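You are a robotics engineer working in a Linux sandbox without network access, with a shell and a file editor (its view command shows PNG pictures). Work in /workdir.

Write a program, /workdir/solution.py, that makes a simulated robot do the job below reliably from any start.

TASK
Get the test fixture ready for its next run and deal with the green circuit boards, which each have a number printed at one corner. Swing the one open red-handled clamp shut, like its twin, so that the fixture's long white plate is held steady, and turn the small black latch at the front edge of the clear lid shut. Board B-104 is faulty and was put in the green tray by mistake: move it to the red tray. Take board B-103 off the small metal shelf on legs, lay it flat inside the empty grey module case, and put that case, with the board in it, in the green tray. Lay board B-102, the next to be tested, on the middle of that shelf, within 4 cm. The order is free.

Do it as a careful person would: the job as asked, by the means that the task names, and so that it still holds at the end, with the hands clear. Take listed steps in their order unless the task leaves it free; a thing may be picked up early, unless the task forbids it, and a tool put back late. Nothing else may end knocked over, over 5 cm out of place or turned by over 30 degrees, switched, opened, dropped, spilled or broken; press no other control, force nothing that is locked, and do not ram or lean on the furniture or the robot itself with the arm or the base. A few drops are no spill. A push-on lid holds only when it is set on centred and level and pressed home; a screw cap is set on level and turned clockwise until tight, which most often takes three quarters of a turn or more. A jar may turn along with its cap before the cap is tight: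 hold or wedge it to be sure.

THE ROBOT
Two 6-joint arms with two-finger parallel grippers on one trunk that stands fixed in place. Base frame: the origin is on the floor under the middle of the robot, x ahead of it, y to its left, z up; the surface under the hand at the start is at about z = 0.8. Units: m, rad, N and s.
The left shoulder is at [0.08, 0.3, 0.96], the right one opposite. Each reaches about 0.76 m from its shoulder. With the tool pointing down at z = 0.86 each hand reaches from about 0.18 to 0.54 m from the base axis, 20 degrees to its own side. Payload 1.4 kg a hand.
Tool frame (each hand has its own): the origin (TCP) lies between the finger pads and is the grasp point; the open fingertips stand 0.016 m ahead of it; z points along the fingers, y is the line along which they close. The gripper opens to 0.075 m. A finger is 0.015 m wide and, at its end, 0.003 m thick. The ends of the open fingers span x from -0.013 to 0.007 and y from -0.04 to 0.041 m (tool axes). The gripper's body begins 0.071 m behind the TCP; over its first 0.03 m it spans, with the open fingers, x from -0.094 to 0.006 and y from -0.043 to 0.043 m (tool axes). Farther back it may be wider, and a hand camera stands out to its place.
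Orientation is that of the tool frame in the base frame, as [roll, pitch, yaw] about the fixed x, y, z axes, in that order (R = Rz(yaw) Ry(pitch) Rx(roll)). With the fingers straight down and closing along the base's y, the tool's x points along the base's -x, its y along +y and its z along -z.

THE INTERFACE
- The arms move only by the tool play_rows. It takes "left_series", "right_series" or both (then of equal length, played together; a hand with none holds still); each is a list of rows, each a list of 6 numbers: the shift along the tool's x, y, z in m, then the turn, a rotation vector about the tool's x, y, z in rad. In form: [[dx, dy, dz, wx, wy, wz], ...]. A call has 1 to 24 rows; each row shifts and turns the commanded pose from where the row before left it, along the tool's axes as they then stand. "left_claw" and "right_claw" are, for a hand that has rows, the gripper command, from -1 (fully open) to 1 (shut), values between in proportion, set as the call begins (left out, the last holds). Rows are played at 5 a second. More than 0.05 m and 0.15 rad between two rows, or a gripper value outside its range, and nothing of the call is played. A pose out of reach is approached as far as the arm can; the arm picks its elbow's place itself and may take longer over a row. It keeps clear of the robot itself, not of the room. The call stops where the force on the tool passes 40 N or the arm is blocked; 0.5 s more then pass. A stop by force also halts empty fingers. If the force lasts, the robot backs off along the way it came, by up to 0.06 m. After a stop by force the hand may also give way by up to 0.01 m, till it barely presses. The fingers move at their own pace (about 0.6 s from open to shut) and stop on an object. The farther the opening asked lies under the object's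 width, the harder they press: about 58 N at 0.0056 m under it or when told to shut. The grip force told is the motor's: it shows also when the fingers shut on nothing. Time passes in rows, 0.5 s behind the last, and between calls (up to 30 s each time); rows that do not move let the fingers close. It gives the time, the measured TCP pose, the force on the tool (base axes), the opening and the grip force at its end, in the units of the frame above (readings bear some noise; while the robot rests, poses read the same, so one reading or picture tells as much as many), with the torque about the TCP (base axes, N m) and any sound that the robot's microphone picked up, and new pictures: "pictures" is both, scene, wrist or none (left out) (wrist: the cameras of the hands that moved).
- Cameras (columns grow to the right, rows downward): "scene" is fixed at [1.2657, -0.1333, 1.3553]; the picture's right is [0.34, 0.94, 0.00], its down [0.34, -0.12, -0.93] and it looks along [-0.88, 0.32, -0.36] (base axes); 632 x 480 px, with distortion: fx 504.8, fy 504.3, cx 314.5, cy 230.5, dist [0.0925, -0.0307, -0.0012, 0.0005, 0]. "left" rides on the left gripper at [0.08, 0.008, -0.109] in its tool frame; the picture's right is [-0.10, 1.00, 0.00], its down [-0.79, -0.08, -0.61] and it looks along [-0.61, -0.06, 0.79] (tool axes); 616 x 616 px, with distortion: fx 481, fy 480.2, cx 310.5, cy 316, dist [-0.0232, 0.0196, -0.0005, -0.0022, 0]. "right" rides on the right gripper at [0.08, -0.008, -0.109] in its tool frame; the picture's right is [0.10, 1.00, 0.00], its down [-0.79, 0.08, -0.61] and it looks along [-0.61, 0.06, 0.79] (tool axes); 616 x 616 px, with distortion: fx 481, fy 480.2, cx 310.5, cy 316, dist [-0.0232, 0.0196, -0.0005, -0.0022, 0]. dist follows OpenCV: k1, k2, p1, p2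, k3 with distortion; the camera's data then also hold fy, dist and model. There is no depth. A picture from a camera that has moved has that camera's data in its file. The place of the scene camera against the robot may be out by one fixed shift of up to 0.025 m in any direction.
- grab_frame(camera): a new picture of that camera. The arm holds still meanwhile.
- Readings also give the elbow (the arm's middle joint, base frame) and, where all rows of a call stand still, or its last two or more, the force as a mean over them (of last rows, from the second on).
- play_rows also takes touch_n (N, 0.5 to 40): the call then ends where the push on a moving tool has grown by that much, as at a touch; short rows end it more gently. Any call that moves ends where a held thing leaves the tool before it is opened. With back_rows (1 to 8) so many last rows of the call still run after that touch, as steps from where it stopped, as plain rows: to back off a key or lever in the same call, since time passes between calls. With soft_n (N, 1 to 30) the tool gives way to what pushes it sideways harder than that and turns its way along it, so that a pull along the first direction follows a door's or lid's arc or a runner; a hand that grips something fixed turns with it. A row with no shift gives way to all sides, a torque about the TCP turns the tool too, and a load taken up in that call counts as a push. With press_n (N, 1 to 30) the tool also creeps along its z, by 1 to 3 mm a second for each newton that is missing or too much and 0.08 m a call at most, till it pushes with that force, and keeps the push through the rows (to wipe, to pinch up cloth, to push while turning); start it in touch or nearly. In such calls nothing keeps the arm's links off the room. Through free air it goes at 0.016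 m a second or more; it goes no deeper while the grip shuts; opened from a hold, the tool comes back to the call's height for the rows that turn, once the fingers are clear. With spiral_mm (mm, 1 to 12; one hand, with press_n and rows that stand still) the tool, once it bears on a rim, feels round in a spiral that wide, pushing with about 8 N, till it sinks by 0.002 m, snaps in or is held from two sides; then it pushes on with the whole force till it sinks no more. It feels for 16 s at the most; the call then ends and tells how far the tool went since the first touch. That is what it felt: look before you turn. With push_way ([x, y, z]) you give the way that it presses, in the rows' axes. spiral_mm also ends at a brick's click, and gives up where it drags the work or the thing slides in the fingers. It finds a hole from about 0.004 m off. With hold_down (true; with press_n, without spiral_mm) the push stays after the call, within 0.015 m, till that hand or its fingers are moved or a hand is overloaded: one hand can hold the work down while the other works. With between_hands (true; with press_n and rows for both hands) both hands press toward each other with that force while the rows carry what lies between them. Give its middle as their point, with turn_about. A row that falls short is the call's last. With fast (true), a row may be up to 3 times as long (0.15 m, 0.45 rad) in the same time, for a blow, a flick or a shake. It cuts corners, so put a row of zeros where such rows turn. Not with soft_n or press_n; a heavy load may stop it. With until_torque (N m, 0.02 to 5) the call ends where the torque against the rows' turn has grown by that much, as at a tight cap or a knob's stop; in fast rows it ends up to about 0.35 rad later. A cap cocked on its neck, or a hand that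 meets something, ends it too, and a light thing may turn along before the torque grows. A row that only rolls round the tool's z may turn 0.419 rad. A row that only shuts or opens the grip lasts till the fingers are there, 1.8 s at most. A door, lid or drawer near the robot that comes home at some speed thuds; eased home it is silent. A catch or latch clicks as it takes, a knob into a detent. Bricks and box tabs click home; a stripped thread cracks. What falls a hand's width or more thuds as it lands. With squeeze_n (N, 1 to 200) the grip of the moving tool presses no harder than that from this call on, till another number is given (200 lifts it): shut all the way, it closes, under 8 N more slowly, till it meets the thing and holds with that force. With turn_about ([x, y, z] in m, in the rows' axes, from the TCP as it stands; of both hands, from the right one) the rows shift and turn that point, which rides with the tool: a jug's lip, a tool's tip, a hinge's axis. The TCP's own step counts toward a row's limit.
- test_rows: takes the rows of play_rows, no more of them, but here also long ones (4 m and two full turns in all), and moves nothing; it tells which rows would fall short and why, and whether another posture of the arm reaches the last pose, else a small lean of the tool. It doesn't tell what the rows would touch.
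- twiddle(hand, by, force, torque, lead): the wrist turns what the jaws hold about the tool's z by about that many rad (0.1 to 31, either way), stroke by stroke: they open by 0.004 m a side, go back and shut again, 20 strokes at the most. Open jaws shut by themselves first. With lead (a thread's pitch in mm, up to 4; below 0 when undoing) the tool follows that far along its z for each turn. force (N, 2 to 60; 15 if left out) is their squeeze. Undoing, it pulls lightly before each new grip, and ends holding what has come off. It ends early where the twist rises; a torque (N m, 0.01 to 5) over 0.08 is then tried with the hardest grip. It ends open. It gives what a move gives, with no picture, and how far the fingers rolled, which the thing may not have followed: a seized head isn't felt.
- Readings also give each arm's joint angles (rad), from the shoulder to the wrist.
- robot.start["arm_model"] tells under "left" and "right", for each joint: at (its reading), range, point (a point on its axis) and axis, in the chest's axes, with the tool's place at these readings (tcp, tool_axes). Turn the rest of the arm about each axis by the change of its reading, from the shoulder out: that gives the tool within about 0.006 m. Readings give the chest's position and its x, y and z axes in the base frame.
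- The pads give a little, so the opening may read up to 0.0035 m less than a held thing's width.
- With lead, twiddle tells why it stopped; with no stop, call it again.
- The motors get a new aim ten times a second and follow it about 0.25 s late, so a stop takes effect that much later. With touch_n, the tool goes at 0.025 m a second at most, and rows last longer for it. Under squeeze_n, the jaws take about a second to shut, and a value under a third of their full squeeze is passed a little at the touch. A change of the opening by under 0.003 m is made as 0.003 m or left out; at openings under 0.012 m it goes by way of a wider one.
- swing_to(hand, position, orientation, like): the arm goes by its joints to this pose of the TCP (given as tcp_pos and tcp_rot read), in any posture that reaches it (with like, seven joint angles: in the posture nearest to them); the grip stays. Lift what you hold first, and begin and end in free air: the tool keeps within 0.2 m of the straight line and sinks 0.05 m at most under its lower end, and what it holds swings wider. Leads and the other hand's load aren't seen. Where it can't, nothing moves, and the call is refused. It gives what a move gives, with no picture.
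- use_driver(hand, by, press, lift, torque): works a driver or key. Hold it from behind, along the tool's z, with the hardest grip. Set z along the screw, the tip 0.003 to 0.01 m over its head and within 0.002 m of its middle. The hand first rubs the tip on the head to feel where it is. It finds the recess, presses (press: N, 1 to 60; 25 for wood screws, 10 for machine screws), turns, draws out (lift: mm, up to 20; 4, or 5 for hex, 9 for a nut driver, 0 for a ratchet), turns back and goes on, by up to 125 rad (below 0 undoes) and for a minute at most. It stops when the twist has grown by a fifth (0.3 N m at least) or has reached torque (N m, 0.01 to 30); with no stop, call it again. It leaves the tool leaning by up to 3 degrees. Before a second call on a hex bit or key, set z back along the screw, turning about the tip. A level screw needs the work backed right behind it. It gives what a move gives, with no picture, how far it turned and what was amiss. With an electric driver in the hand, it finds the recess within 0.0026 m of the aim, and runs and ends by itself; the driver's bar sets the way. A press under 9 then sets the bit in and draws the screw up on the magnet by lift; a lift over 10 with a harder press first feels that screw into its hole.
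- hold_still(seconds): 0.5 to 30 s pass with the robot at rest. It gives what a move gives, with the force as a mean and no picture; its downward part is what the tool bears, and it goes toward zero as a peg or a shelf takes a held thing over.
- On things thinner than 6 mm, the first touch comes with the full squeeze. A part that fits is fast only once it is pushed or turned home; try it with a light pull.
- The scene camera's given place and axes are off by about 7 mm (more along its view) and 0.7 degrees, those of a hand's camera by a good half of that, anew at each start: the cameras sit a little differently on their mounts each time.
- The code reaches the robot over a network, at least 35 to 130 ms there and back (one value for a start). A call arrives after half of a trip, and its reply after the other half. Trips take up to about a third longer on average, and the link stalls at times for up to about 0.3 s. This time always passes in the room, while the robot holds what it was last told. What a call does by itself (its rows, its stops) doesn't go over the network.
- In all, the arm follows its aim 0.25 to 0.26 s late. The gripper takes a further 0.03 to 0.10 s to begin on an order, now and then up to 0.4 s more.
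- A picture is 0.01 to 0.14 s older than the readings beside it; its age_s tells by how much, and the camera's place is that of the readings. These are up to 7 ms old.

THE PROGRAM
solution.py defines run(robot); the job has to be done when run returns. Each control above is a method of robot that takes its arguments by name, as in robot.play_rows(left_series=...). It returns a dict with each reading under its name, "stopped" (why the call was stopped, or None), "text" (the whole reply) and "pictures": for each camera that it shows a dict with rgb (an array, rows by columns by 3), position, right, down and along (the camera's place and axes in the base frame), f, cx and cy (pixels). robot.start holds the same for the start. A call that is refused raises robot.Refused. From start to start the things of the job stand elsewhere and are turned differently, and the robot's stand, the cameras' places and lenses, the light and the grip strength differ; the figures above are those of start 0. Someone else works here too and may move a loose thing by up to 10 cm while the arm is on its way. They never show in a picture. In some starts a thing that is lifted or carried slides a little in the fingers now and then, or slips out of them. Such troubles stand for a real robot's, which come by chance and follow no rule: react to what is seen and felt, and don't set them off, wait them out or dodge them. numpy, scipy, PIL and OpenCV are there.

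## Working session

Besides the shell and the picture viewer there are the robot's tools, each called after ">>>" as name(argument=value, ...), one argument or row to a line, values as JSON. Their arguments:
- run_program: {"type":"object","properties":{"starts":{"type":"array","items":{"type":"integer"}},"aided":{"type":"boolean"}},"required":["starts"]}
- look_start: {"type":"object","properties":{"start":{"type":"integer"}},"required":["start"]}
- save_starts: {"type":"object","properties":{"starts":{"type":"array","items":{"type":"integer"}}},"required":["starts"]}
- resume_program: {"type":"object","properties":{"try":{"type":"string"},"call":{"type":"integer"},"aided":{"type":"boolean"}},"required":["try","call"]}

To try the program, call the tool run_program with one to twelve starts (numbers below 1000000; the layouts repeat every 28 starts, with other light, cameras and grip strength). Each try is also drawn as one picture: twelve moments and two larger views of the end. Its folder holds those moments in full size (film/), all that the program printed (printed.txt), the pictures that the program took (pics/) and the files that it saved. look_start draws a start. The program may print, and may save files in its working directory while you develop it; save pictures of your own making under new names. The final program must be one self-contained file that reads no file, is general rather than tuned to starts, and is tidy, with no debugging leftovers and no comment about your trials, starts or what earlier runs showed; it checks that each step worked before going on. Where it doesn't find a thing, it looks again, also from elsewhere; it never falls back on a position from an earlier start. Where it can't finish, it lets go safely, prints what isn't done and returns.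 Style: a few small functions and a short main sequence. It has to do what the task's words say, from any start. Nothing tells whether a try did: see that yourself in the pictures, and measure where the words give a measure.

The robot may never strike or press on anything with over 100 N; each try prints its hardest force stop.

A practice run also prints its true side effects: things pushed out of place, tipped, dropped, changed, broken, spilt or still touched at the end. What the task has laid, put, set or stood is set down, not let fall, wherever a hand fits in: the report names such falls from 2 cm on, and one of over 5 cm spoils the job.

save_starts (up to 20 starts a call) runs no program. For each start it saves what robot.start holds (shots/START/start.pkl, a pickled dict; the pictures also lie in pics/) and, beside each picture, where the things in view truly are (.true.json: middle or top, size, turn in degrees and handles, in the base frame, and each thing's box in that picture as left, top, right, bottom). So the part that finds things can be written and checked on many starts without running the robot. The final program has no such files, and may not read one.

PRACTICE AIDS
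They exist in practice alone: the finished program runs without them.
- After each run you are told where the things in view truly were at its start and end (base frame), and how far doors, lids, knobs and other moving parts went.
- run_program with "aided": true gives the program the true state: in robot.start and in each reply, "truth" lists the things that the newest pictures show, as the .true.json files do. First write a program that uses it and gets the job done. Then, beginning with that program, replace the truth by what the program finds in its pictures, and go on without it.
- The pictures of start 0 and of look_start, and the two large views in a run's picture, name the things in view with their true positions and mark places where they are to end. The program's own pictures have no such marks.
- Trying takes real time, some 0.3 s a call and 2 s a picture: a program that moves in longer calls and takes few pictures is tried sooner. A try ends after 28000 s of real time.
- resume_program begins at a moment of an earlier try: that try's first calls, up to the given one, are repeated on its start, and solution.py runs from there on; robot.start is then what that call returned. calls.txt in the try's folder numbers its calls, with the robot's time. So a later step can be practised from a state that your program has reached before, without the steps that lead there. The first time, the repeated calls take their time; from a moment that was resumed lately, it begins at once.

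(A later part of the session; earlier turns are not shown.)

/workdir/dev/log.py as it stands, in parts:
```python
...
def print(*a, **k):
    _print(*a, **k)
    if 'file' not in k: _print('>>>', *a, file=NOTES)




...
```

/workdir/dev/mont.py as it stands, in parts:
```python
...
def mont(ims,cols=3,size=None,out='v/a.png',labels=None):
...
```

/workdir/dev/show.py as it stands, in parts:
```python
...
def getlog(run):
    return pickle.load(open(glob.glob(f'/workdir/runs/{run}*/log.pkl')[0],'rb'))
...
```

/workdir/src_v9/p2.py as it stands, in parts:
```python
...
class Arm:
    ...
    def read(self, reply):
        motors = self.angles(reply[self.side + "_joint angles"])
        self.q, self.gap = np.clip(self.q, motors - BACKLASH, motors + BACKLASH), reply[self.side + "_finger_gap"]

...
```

>>> run_program(
  starts=[17,3,10,16,25,27],
  aided=true,
)

```text
start 17: the program ran to its end; ended at 406 s after 203 calls; force stops 0; side effects: none; picture: runs/053_start17/film.png
truly, at the start (base frame, m): console-side clamp lever middle [0.78, 0.191, 0.932], turned to 58.0 degrees (shut 0.0, open 58.0); lid latch middle [0.677, -0.266, 0.936], turned to 90.0 degrees (shut 0.0, open 90.0); circuit board middle [0.4, -0.23, 0.813], turned 90.0 degrees; circuit board middle [0.608, 0.003, 0.97], turned 81.0 degrees; grey module case middle [0.424, -0.053, 0.807], turned -89.0 degrees; green tray top [0.4, -0.23, 0.803], turned 90.0 degrees; circuit board middle [0.253, -0.064, 0.809], turned -166.0 degrees; pick-off shelf top [0.59, 0.026, 0.961], turned 90.0 degrees; pass tray middle [0.4, -0.23, 0.811], turned 90.0 degrees; programming plug middle [0.5, 0.295, 0.847], turned 90.0 degrees; flash button middle [0.502, 0.348, 0.835],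 slid to -0.0 (shut 0.0, open 0.004); emergency stop button middle [0.51, 0.435, 0.886], slid to 0.0 (shut 0.0, open 0.008); electronics module middle [0.562, 0.185, 0.81], turned 93.0 degrees; module cover middle [0.57, 0.185, 0.818], turned 93.0 degrees; reject tray middle [0.284, 0.107, 0.811], turned -17.0 degrees; reset button middle [0.505, 0.525, 0.867], slid to -0.0 (shut 0.0, open 0.004)
truly, at the end (base frame, m): console-side clamp lever middle [0.78, 0.191, 0.932], turned to 58.0 degrees (shut 0.0, open 58.0); lid latch middle [0.677, -0.266, 0.936], turned to 90.0 degrees (shut 0.0, open 90.0); circuit board middle [0.4, -0.23, 0.813], turned 90.0 degrees; circuit board middle [0.414, -0.051, 0.811], turned 1.0 degrees; grey module case middle [0.424, -0.053, 0.807], turned -89.0 degrees; green tray top [0.4, -0.23, 0.803], turned 90.0 degrees; circuit board middle [0.59, 0.013, 0.97], turned -120.0 degrees; pick-off shelf top [0.59, 0.026, 0.961], turned 90.0 degrees; module cover middle [0.57, 0.185, 0.818], turned 93.0 degrees; console-side clamp arm middle [0.78, 0.155, 0.953], turned to 88.0 degrees (shut 0.0, open 90.0); electronics module middle [0.562, 0.185, 0.81], turned 93.0 degrees; sprung pressure fingers middle [0.791, -0.133, 0.919], slid to 0.0014 (shut 0.0, open 0.003); circuit board middle [0.792, -0.123, 0.909], turned 90.0 degrees; acrylic fixture lid middle [0.801, -0.131, 0.931], turned to -0.0 degrees (shut 0.0, open 72.0); white nest plate middle [0.792, -0.138, 0.9], turned 90.0 degrees; programming lead middle [0.622, 0.223, 0.813]
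truly, parts that move: console-side clamp lever turns from 0 (shut) to 58 (open) degrees: 58 at the start, 58 to 58 on the way, 58 at the end; lid latch turns from 0 (shut) to 90 (open) degrees: 90 at the start, 90 to 90 on the way, 90 at the end; flash button slides from 0 (shut) to 4 (open) mm: -0 at the start, -0 to -0 on the way, -0 at the end; emergency stop button slides from 0 (shut) to 8 (open) mm: 0 at the start, 0 to 0 on the way, 0 at the end; reset button slides from 0 (shut) to 4 (open) mm: -0 at the start, -0 to -0 on the way, -0 at the end; start button slides from 0 (shut) to 4 (open) mm: -0 at the start, -0 to -0 on the way, -0 at the end; console-side clamp arm turns from 0 (shut) to 90 (open) degrees: 88 at the start, 88 to 88 on the way, 88 at the end; sprung pressure fingers slides from 0 (shut) to 3 (open) mm: 1.4 at the start, 1.4 to 1.4 on the way, 1.4 at the end
B-103: (test fall)
B-102: (test fall)
True True

start 3: the program ran to its end; ended at 881 s after 455 calls; force stops 0; side effects: board was dropped, not set down; picture: runs/053_start3/film.png
truly, at the start (base frame, m): console-side clamp lever middle [0.78, -0.009, 0.932], turned to 58.0 degrees (shut 0.0, open 58.0); lid latch middle [0.677, -0.466, 0.936], turned to 90.0 degrees (shut 0.0, open 90.0); circuit board middle [0.4, -0.43, 0.813], turned 90.0 degrees; circuit board middle [0.621, -0.197, 0.97], turned 179.0 degrees; grey module case middle [0.425, -0.211, 0.807], turned -28.0 degrees; green tray top [0.4, -0.43, 0.803], turned 90.0 degrees; circuit board middle [0.265, -0.228, 0.809], turned -57.0 degrees; pick-off shelf top [0.59, -0.174, 0.961], turned 90.0 degrees; reset button middle [0.505, 0.325, 0.867], slid to -0.0 (shut 0.0, open 0.004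); start button middle [0.505, 0.365, 0.867], slid to -0.0 (shut 0.0, open 0.004); emergency stop button middle [0.51, 0.235, 0.886], slid to 0.0 (shut 0.0, open 0.008); module cover middle [0.32, 0.4, 0.818], turned 90.0 degrees; pass tray middle [0.4, -0.43, 0.811], turned 90.0 degrees; electronics module middle [0.312, 0.4, 0.81], turned 90.0 degrees; tester mode dial middle [0.575, 0.3, 0.869], turned to 0.0 degrees (shut 0.0, open 60.0); flash button middle [0.502, 0.148, 0.835], slid to -0.0 (shut 0.0, open 0.004)
truly, at the end (base frame, m): console-side clamp lever middle [0.78, -0.009, 0.932], turned to 58.0 degrees (shut 0.0, open 58.0); lid latch middle [0.677, -0.466, 0.936], turned to 90.0 degrees (shut 0.0, open 90.0); circuit board middle [0.4, -0.43, 0.813], turned 90.0 degrees; circuit board middle [0.498, -0.069, 0.813], turned -99.0 degrees; grey module case middle [0.425, -0.211, 0.807], turned -28.0 degrees; green tray top [0.4, -0.43, 0.803], turned 90.0 degrees; circuit board middle [0.265, -0.228, 0.809], turned -57.0 degrees; pick-off shelf top [0.59, -0.174, 0.961], turned 90.0 degrees; module cover middle [0.32, 0.4, 0.818], turned 90.0 degrees; electronics module middle [0.312, 0.4, 0.81], turned 90.0 degrees; module cover middle [0.32, 0.55, 0.818], turned 90.0 degrees; electronics module middle [0.312, 0.55, 0.81], turned 90.0 degrees; press ram middle [0.555, 0.525, 0.944], slid to -0.0 (shut 0.0, open 0.06); emergency stop button middle [0.51, 0.235, 0.886], slid to 0.0 (shut 0.0, open 0.008); pass tray middle [0.4, -0.43, 0.811], turned 90.0 degrees; press lever middle [0.606, 0.571, 1.084], turned to -0.0 degrees (shut 0.0, open 100.0)
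truly, parts that move: console-side clamp lever turns from 0 (shut) to 58 (open) degrees: 58 at the start, 58 to 58 on the way, 58 at the end; lid latch turns from 0 (shut) to 90 (open) degrees: 90 at the start, 90 to 90 on the way, 90 at the end; reset button slides from 0 (shut) to 4 (open) mm: -0 at the start, -0 to -0 on the way, -0 at the end; start button slides from 0 (shut) to 4 (open) mm: -0 at the start, -0 to -0 on the way, -0 at the end; emergency stop button slides from 0 (shut) to 8 (open) mm: 0 at the start, 0 to 0 on the way, 0 at the end; tester mode dial turns from 0 (shut) to 60 (open) degrees: 0 at the start, 0 to 0 on the way, 0 at the end; flash button slides from 0 (shut) to 4 (open) mm: -0 at the start, -0 to -0 on the way, -0 at the end; press lever turns from 0 (shut) to 100 (open) degrees: -0 at the start, -0 to -0 on the way, -0 at the end
B-103: it is no longer where it was
B-103: (test fall)
B-103: B-103 was not found
B-103: B-103 was not found
B-103: B-103 was not found
B-103: B-103 was not found
B-103: B-103 was not found
GAVE UP

start 10: the program ran to its end; ended at 241 s after 136 calls; force stops 0; side effects: none; picture: runs/053_start10/film.png
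truly, at the start (base frame, m): console-side clamp lever middle [0.83, 0.241, 0.932], turned to 58.0 degrees (shut 0.0, open 58.0); lid latch middle [0.727, -0.216, 0.936], turned to 90.0 degrees (shut 0.0, open 90.0); circuit board middle [0.45, -0.18, 0.813], turned 90.0 degrees; red tray top [0.418, 0.276, 0.803], turned -4.0 degrees; circuit board middle [0.663, 0.049, 0.97], turned 69.0 degrees; grey module case middle [0.481, 0.046, 0.807], turned 163.0 degrees; green tray top [0.45, -0.18, 0.803], turned 90.0 degrees; circuit board middle [0.295, 0.032, 0.809], turned 26.0 degrees; pick-off shelf top [0.64, 0.076, 0.961], turned 90.0 degrees; reject tray middle [0.418, 0.276, 0.811], turned -4.0 degrees; pass tray middle [0.45, -0.18, 0.811], turned 90.0 degrees; programming plug middle [0.55, 0.345, 0.847], turned 90.0 degrees; flash button middle [0.552, 0.398, 0.835], slid to -0.0 (shut 0.0, open 0.004); electronics module middle [0.612, 0.235, 0.81], turned 93.0 degrees; module cover middle [0.62, 0.235, 0.818], turned 93.0 degrees; emergency stop button middle [0.56, 0.485, 0.886], slid to 0.0 (shut 0.0, open 0.008)
truly, at the end (base frame, m): console-side clamp lever middle [0.83, 0.241, 0.932], turned to 58.0 degrees (shut 0.0, open 58.0); lid latch middle [0.727, -0.216, 0.936], turned to 90.0 degrees (shut 0.0, open 90.0); circuit board middle [0.45, -0.18, 0.813], turned 90.0 degrees; circuit board middle [0.485, 0.053, 0.811], turned 73.0 degrees; grey module case middle [0.481, 0.046, 0.807], turned 163.0 degrees; green tray top [0.45, -0.18, 0.803], turned 90.0 degrees; circuit board middle [0.642, 0.065, 0.97], turned 75.0 degrees; pick-off shelf top [0.64, 0.076, 0.961], turned 90.0 degrees; console-side clamp arm middle [0.83, 0.205, 0.953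], turned to 88.0 degrees (shut 0.0, open 90.0); module cover middle [0.62, 0.235, 0.818], turned 93.0 degrees; electronics module middle [0.612, 0.235, 0.81], turned 93.0 degrees; circuit board middle [0.842, -0.073, 0.909], turned 90.0 degrees; sprung pressure fingers middle [0.841, -0.083, 0.919], slid to 0.0014 (shut 0.0, open 0.003); programming lead middle [0.672, 0.273, 0.813]; acrylic fixture lid middle [0.851, -0.081, 0.931], turned to -0.0 degrees (shut 0.0, open 72.0); white nest plate middle [0.842, -0.088, 0.9], turned 90.0 degrees
truly, parts that move: console-side clamp lever turns from 0 (shut) to 58 (open) degrees: 58 at the start, 58 to 58 on the way, 58 at the end; lid latch turns from 0 (shut) to 90 (open) degrees: 90 at the start, 90 to 90 on the way, 90 at the end; flash button slides from 0 (shut) to 4 (open) mm: -0 at the start, -0 to -0 on the way, -0 at the end; emergency stop button slides from 0 (shut) to 8 (open) mm: 0 at the start, 0 to 0 on the way, 0 at the end; reset button slides from 0 (shut) to 4 (open) mm: -0 at the start, -0 to -0 on the way, -0 at the end; console-side clamp arm turns from 0 (shut) to 90 (open) degrees: 88 at the start, 88 to 88 on the way, 88 at the end; sprung pressure fingers slides from 0 (shut) to 3 (open) mm: 1.4 at the start, 1.4 to 1.4 on the way, 1.4 at the end; acrylic fixture lid turns from 0 (shut) to 72 (open) degrees: -0 at the start, -0 to -0 on the way, -0 at the end
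B-103: (test fall)
B-102: (test fall)
True True

start 16: the program ran to its end; ended at 390 s after 215 calls; force stops 0; side effects: none; picture: runs/053_start16/film.png
truly, at the start (base frame, m): console-side clamp lever middle [0.78, 0.391, 0.932], turned to 58.0 degrees (shut 0.0, open 58.0); lid latch middle [0.677, -0.066, 0.936], turned to 90.0 degrees (shut 0.0, open 90.0); circuit board middle [0.4, -0.03, 0.813], turned 90.0 degrees; red tray top [0.379, 0.406, 0.803], turned 161.0 degrees; circuit board middle [0.601, 0.215, 0.97], turned 138.0 degrees; grey module case middle [0.441, 0.171, 0.807], turned -63.0 degrees; green tray top [0.4, -0.03, 0.803], turned 90.0 degrees; circuit board middle [0.296, 0.156, 0.809], turned 97.0 degrees; pick-off shelf top [0.59, 0.226, 0.961], turned 90.0 degrees; reject tray middle [0.379, 0.406, 0.811], turned 161.0 degrees; grey case cover middle [0.55, -0.285, 0.806], turned 94.0 degrees; electronics module middle [0.562, 0.385, 0.81], turned 93.0 degrees; module cover middle [0.57, 0.385, 0.818], turned 93.0 degrees; programming plug middle [0.5, 0.495, 0.847], turned 90.0 degrees; programming lead middle [0.622, 0.423, 0.813]; flash button middle [0.502, 0.548, 0.835], slid to -0.0 (shut 0.0, open 0.004)
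truly, at the end (base frame, m): console-side clamp lever middle [0.78, 0.391, 0.932], turned to 58.0 degrees (shut 0.0, open 58.0); lid latch middle [0.677, -0.066, 0.936], turned to 90.0 degrees (shut 0.0, open 90.0); circuit board middle [0.4, -0.03, 0.813], turned 90.0 degrees; circuit board middle [0.433, 0.167, 0.811], turned 27.0 degrees; grey module case middle [0.44, 0.171, 0.807], turned -63.0 degrees; green tray top [0.4, -0.03, 0.803], turned 90.0 degrees; circuit board middle [0.59, 0.217, 0.97], turned 90.0 degrees; pick-off shelf top [0.59, 0.226, 0.961], turned 90.0 degrees; console-side clamp arm middle [0.78, 0.355, 0.953], turned to 88.0 degrees (shut 0.0, open 90.0); module cover middle [0.57, 0.385, 0.818], turned 93.0 degrees; electronics module middle [0.562, 0.385, 0.81], turned 93.0 degrees; circuit board middle [0.792, 0.077, 0.909], turned 90.0 degrees; sprung pressure fingers middle [0.791, 0.067, 0.919], slid to 0.0014 (shut 0.0, open 0.003); programming lead middle [0.622, 0.423, 0.813]; acrylic fixture lid middle [0.801, 0.069, 0.931], turned to -0.0 degrees (shut 0.0, open 72.0); white nest plate middle [0.792, 0.062, 0.9], turned 90.0 degrees
truly, parts that move: console-side clamp lever turns from 0 (shut) to 58 (open) degrees: 58 at the start, 58 to 58 on the way, 58 at the end; lid latch turns from 0 (shut) to 90 (open) degrees: 90 at the start, 90 to 90 on the way, 90 at the end; flash button slides from 0 (shut) to 4 (open) mm: -0 at the start, -0 to -0 on the way, -0 at the end; emergency stop button slides from 0 (shut) to 8 (open) mm: 0 at the start, 0 to 0 on the way, 0 at the end; console-side clamp arm turns from 0 (shut) to 90 (open) degrees: 88 at the start, 88 to 88 on the way, 88 at the end; sprung pressure fingers slides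 from 0 (shut) to 3 (open) mm: 1.4 at the start, 1.4 to 1.4 on the way, 1.4 at the end; acrylic fixture lid turns from 0 (shut) to 72 (open) degrees: -0 at the start, -0 to -0 on the way, -0 at the end
B-103: (test fall)
B-102: (test fall)
B-102: the grip missed
B-102: the grip missed
B-102: the grip missed
True True

start 25: the program ran to its end; ended at 796 s after 433 calls; force stops 0; side effects: board was dropped, not set down; picture: runs/053_start25/film.png
truly, at the start (base frame, m): console-side clamp lever middle [0.78, 0.191, 0.932], turned to 58.0 degrees (shut 0.0, open 58.0); lid latch middle [0.677, -0.266, 0.936], turned to 90.0 degrees (shut 0.0, open 90.0); circuit board middle [0.4, -0.23, 0.813], turned 90.0 degrees; red tray top [0.342, 0.192, 0.803], turned -84.0 degrees; circuit board middle [0.61, 0.033, 0.97], turned -79.0 degrees; grey module case middle [0.399, -0.035, 0.807], turned 4.0 degrees; green tray top [0.4, -0.23, 0.803], turned 90.0 degrees; circuit board middle [0.255, -0.041, 0.809], turned 131.0 degrees; pick-off shelf top [0.59, 0.026, 0.961], turned 90.0 degrees; pass tray middle [0.4, -0.23, 0.811], turned 90.0 degrees; programming plug middle [0.5, 0.295, 0.847], turned 90.0 degrees; flash button middle [0.502, 0.348, 0.835], slid to -0.0 (shut 0.0, open 0.004); reject tray middle [0.342, 0.192, 0.811], turned -84.0 degrees; emergency stop button middle [0.51, 0.435, 0.886], slid to 0.0 (shut 0.0, open 0.008); electronics module middle [0.562, 0.185, 0.81], turned 93.0 degrees; module cover middle [0.57, 0.185, 0.818], turned 93.0 degrees
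truly, at the end (base frame, m): console-side clamp lever middle [0.78, 0.191, 0.932], turned to 58.0 degrees (shut 0.0, open 58.0); lid latch middle [0.677, -0.266, 0.936], turned to 90.0 degrees (shut 0.0, open 90.0); circuit board middle [0.4, -0.23, 0.813], turned 90.0 degrees; red tray top [0.342, 0.192, 0.803], turned -84.0 degrees; circuit board middle [0.396, -0.048, 0.811], turned -98.0 degrees; grey module case middle [0.388, -0.039, 0.807], turned 1.0 degrees; green tray top [0.4, -0.23, 0.803], turned 90.0 degrees; circuit board middle [0.255, -0.041, 0.809], turned 131.0 degrees; pick-off shelf top [0.59, 0.026, 0.961], turned 90.0 degrees; module cover middle [0.32, 0.6, 0.818], turned 90.0 degrees; electronics module middle [0.312, 0.6, 0.81], turned 90.0 degrees; emergency stop button middle [0.51, 0.435, 0.886], slid to 0.0 (shut 0.0, open 0.008); reject tray middle [0.342, 0.192, 0.811], turned -84.0 degrees; reset button middle [0.505, 0.525, 0.867], slid to -0.0 (shut 0.0, open 0.004); flash button middle [0.502, 0.348, 0.835], slid to -0.0 (shut 0.0, open 0.004); programming plug middle [0.5, 0.295, 0.847], turned 90.0 degrees
truly, parts that move: console-side clamp lever turns from 0 (shut) to 58 (open) degrees: 58 at the start, 58 to 58 on the way, 58 at the end; lid latch turns from 0 (shut) to 90 (open) degrees: 90 at the start, 90 to 90 on the way, 90 at the end; flash button slides from 0 (shut) to 4 (open) mm: -0 at the start, -0 to -0 on the way, -0 at the end; emergency stop button slides from 0 (shut) to 8 (open) mm: 0 at the start, 0 to 0 on the way, 0 at the end; reset button slides from 0 (shut) to 4 (open) mm: -0 at the start, -0 to -0 on the way, -0 at the end; console-side clamp arm turns from 0 (shut) to 90 (open) degrees: 88 at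 the start, 88 to 88 on the way, 88 at the end; sprung pressure fingers slides from 0 (shut) to 3 (open) mm: 1.4 at the start, 1.4 to 1.4 on the way, 1.4 at the end; acrylic fixture lid turns from 0 (shut) to 72 (open) degrees: -0 at the start, -0 to -0 on the way, -0 at the end
B-103: it is no longer where it was
B-103: (test fall)
B-103: B-103 was not found
B-103: B-103 was not found
B-103: B-103 was not found
B-103: B-103 was not found
B-103: B-103 was not found
GAVE UP

start 27: the program ran to its end; ended at 807 s after 478 calls; force stops 0; side effects: board was dropped, not set down; picture: runs/053_start27/film.png
truly, at the start (base frame, m): console-side clamp lever middle [0.78, 0.391, 0.932], turned to 58.0 degrees (shut 0.0, open 58.0); lid latch middle [0.677, -0.066, 0.936], turned to 90.0 degrees (shut 0.0, open 90.0); circuit board middle [0.4, -0.03, 0.813], turned 90.0 degrees; red tray top [0.351, 0.382, 0.803], turned 159.0 degrees; circuit board middle [0.601, 0.237, 0.97], turned -67.0 degrees; grey module case middle [0.418, 0.154, 0.807], turned -28.0 degrees; green tray top [0.4, -0.03, 0.803], turned 90.0 degrees; circuit board middle [0.28, 0.198, 0.809], turned 98.0 degrees; pick-off shelf top [0.59, 0.226, 0.961], turned 90.0 degrees; reject tray middle [0.351, 0.382, 0.811], turned 159.0 degrees; grey case cover middle [0.55, -0.285, 0.806], turned 94.0 degrees; electronics module middle [0.562, 0.385, 0.81], turned 93.0 degrees; module cover middle [0.57, 0.385, 0.818], turned 93.0 degrees; programming plug middle [0.5, 0.495, 0.847], turned 90.0 degrees; programming lead middle [0.622, 0.423, 0.813]; flash button middle [0.502, 0.548, 0.835], slid to -0.0 (shut 0.0, open 0.004)
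truly, at the end (base frame, m): console-side clamp lever middle [0.78, 0.391, 0.932], turned to 58.0 degrees (shut 0.0, open 58.0); lid latch middle [0.677, -0.066, 0.936], turned to 90.0 degrees (shut 0.0, open 90.0); circuit board middle [0.4, -0.032, 0.813], turned 91.0 degrees; red tray top [0.351, 0.382, 0.803], turned 159.0 degrees; circuit board middle [0.372, 0.07, 0.814], turned 120.0 degrees; grey module case middle [0.419, 0.158, 0.807], turned -28.0 degrees; green tray top [0.4, -0.033, 0.803], turned 91.0 degrees; circuit board middle [0.28, 0.198, 0.809], turned 98.0 degrees; pick-off shelf top [0.59, 0.226, 0.961], turned 90.0 degrees; reject tray middle [0.351, 0.382, 0.811], turned 159.0 degrees; programming plug middle [0.5, 0.495, 0.847], turned 90.0 degrees; flash button middle [0.502, 0.548, 0.835], slid to -0.0 (shut 0.0, open 0.004); emergency stop button middle [0.51, 0.635, 0.886], slid to 0.0 (shut 0.0, open 0.008); module cover middle [0.57, 0.385, 0.818], turned 93.0 degrees; electronics module middle [0.562, 0.385, 0.81], turned 93.0 degrees; grey case cover middle [0.55, -0.285, 0.806], turned 94.0 degrees
truly, parts that move: console-side clamp lever turns from 0 (shut) to 58 (open) degrees: 58 at the start, 58 to 58 on the way, 58 at the end; lid latch turns from 0 (shut) to 90 (open) degrees: 90 at the start, 90 to 90 on the way, 90 at the end; flash button slides from 0 (shut) to 4 (open) mm: -0 at the start, -0 to -0 on the way, -0 at the end; emergency stop button slides from 0 (shut) to 8 (open) mm: 0 at the start, 0 to 0 on the way, 0 at the end; console-side clamp arm turns from 0 (shut) to 90 (open) degrees: 88 at the start, 88 to 88 on the way, 88 at the end; sprung pressure fingers slides from 0 (shut) to 3 (open) mm: 1.4 at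 the start, 1.4 to 1.4 on the way, 1.4 at the end; acrylic fixture lid turns from 0 (shut) to 72 (open) degrees: -0 at the start, -0 to -0 on the way, -0 at the end
B-103: (test fall)
B-103: B-103 was not found
B-103: B-103 was not found
B-103: B-103 was not found
B-103: B-103 was not found
B-103: no free way
B-103: B-103 was not found
GAVE UP
```

```bash
cd /workdir && cat > dev/t112.py <<'E'
from show import *
ims=[]
for s in (3,25,27):
    D=getlog(f'053_start{s}'); notes=open(f'/workdir/runs/053_start{s}/notes.txt').read().split('\n')
    f=[l for l in notes if 'FALL' in l][0]; print(s,f); call=int(f[1:f.index(']')])
    idx=[i for i,l in enumerate(D['log']) if l['call']>call][:4]
    for i in idx[1:4]:
        l=D['log'][i]; tr=l['truth']; tr=tr['things'] if isinstance(tr,dict) else tr
        if i==idx[1]: print([t for t in tr if t['name']=='circuit board'])
        ims.append(cv2.imdecode(l['data']['rgb'],1)[:440,:,::-1])
mont(ims,3)
E
./py dev/t112.py
```

```text
3 [77] FALL B-103 [-46.9  90.9 182.9]
[{'name': 'circuit board', 'centre': [0.4, -0.43, 0.813], 'size': [0.094, 0.072, 0.018], 'yaw': 90.0, 'tilt': 0, 'foot_top_z': [0.804, 0.822]}, {'name': 'circuit board', 'centre': [0.498, -0.069, 0.813], 'size': [0.094, 0.072, 0.018], 'yaw': -99.0, 'tilt': 167, 'foot_top_z': [0.795, 0.832]}, {'name': 'circuit board', 'centre': [0.265, -0.228, 0.809], 'size': [0.094, 0.072, 0.018], 'yaw': -57.0, 'tilt': 0, 'foot_top_z': [0.8, 0.818]}]
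25 [77] FALL B-103 [-60.4 -38.6 196.1]
[{'name': 'circuit board', 'centre': [0.4, -0.23, 0.813], 'size': [0.094, 0.072, 0.018], 'yaw': 90.0, 'tilt': 0, 'foot_top_z': [0.804, 0.822]}, {'name': 'circuit board', 'centre': [0.396, -0.048, 0.811], 'size': [0.094, 0.072, 0.018], 'yaw': -98.0, 'tilt': 180, 'foot_top_z': [0.802, 0.82]}, {'name': 'circuit board', 'centre': [0.255, -0.041, 0.809], 'size': [0.094, 0.072, 0.018], 'yaw': 131.0, 'tilt': 0, 'foot_top_z': [0.8, 0.818]}]
27 [69] FALL B-103 [-76.7  44.2 207.3]
[{'name': 'circuit board', 'centre': [0.4, -0.032, 0.813], 'size': [0.094, 0.072, 0.018], 'yaw': 91.0, 'tilt': 0, 'foot_top_z': [0.804, 0.822]}, {'name': 'circuit board', 'centre': [0.372, 0.07, 0.814], 'size': [0.094, 0.072, 0.018], 'yaw': 120.0, 'tilt': 175, 'foot_top_z': [0.8, 0.828]}, {'name': 'circuit board', 'centre': [0.28, 0.198, 0.809], 'size': [0.094, 0.072, 0.018], 'yaw': 98.0, 'tilt': 0, 'foot_top_z': [0.8, 0.818]}]
```

View /workdir/v/a.png

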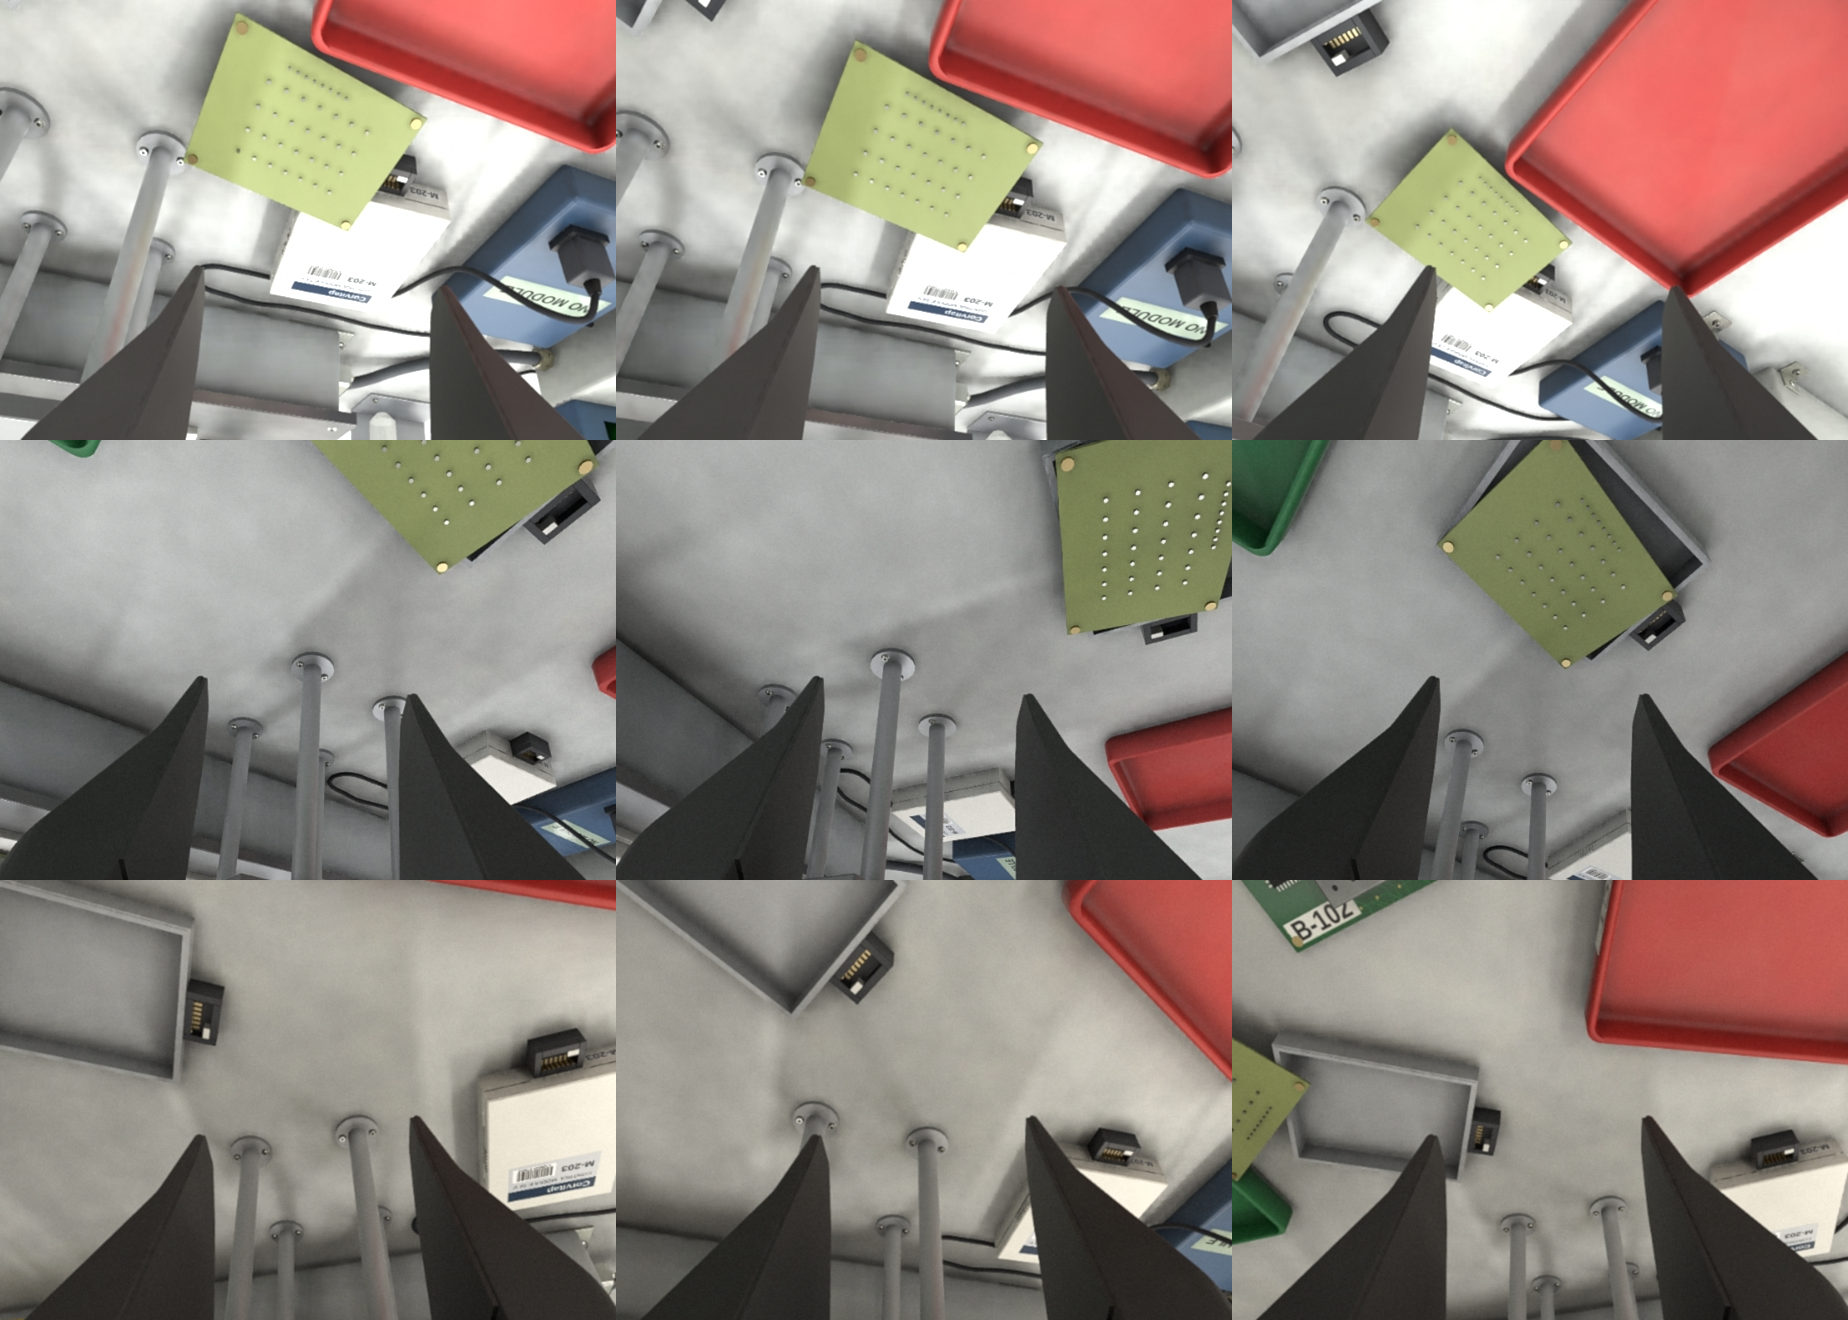

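```bash
cd /workdir && ls && wc -l src/*.py && cat build.py
```

```text
__pycache__
build.py
dev
pics
py
runs
shots
solution.py
solution_ok036.py.bak
solution_ok040.py.bak
solution_ok049.py.bak
src
src_v1
src_v2
src_v3
src_v4
src_v5
src_v6
src_v7
src_v8
src_v9
start0
tbl.py
v
   68 src/p0.py
  232 src/p1.py
  160 src/p2.py
  160 src/p3.py
  105 src/p4.py
  162 src/p5.py
  272 src/p6.py
  185 src/p7.py
   33 src/p8.py
 1377 total
"""build.py [dev files...]: joins src/p*.py into solution.py; with dev files, keeps #DEV lines and appends them."""
import sys,glob,re
dev=sys.argv[1:]; out=[]
for f in sorted(glob.glob('/workdir/src/p?.py'))+[f'/workdir/dev/{d}.py' for d in dev]:
    L=[l for l in open(f).read().split('\n') if not re.match(r'from (p\d|u) import \*',l) and (dev or not l.rstrip().endswith('#DEV'))]
    out.append('\n'.join(L).strip('\n'))
open('/workdir/solution.py','w').write('\n\n\n'.join(out)+'\n')
import py_compile; py_compile.compile('/workdir/solution.py',doraise=True); print(sum(o.count('\n')+3 for o in out),'lines')
```

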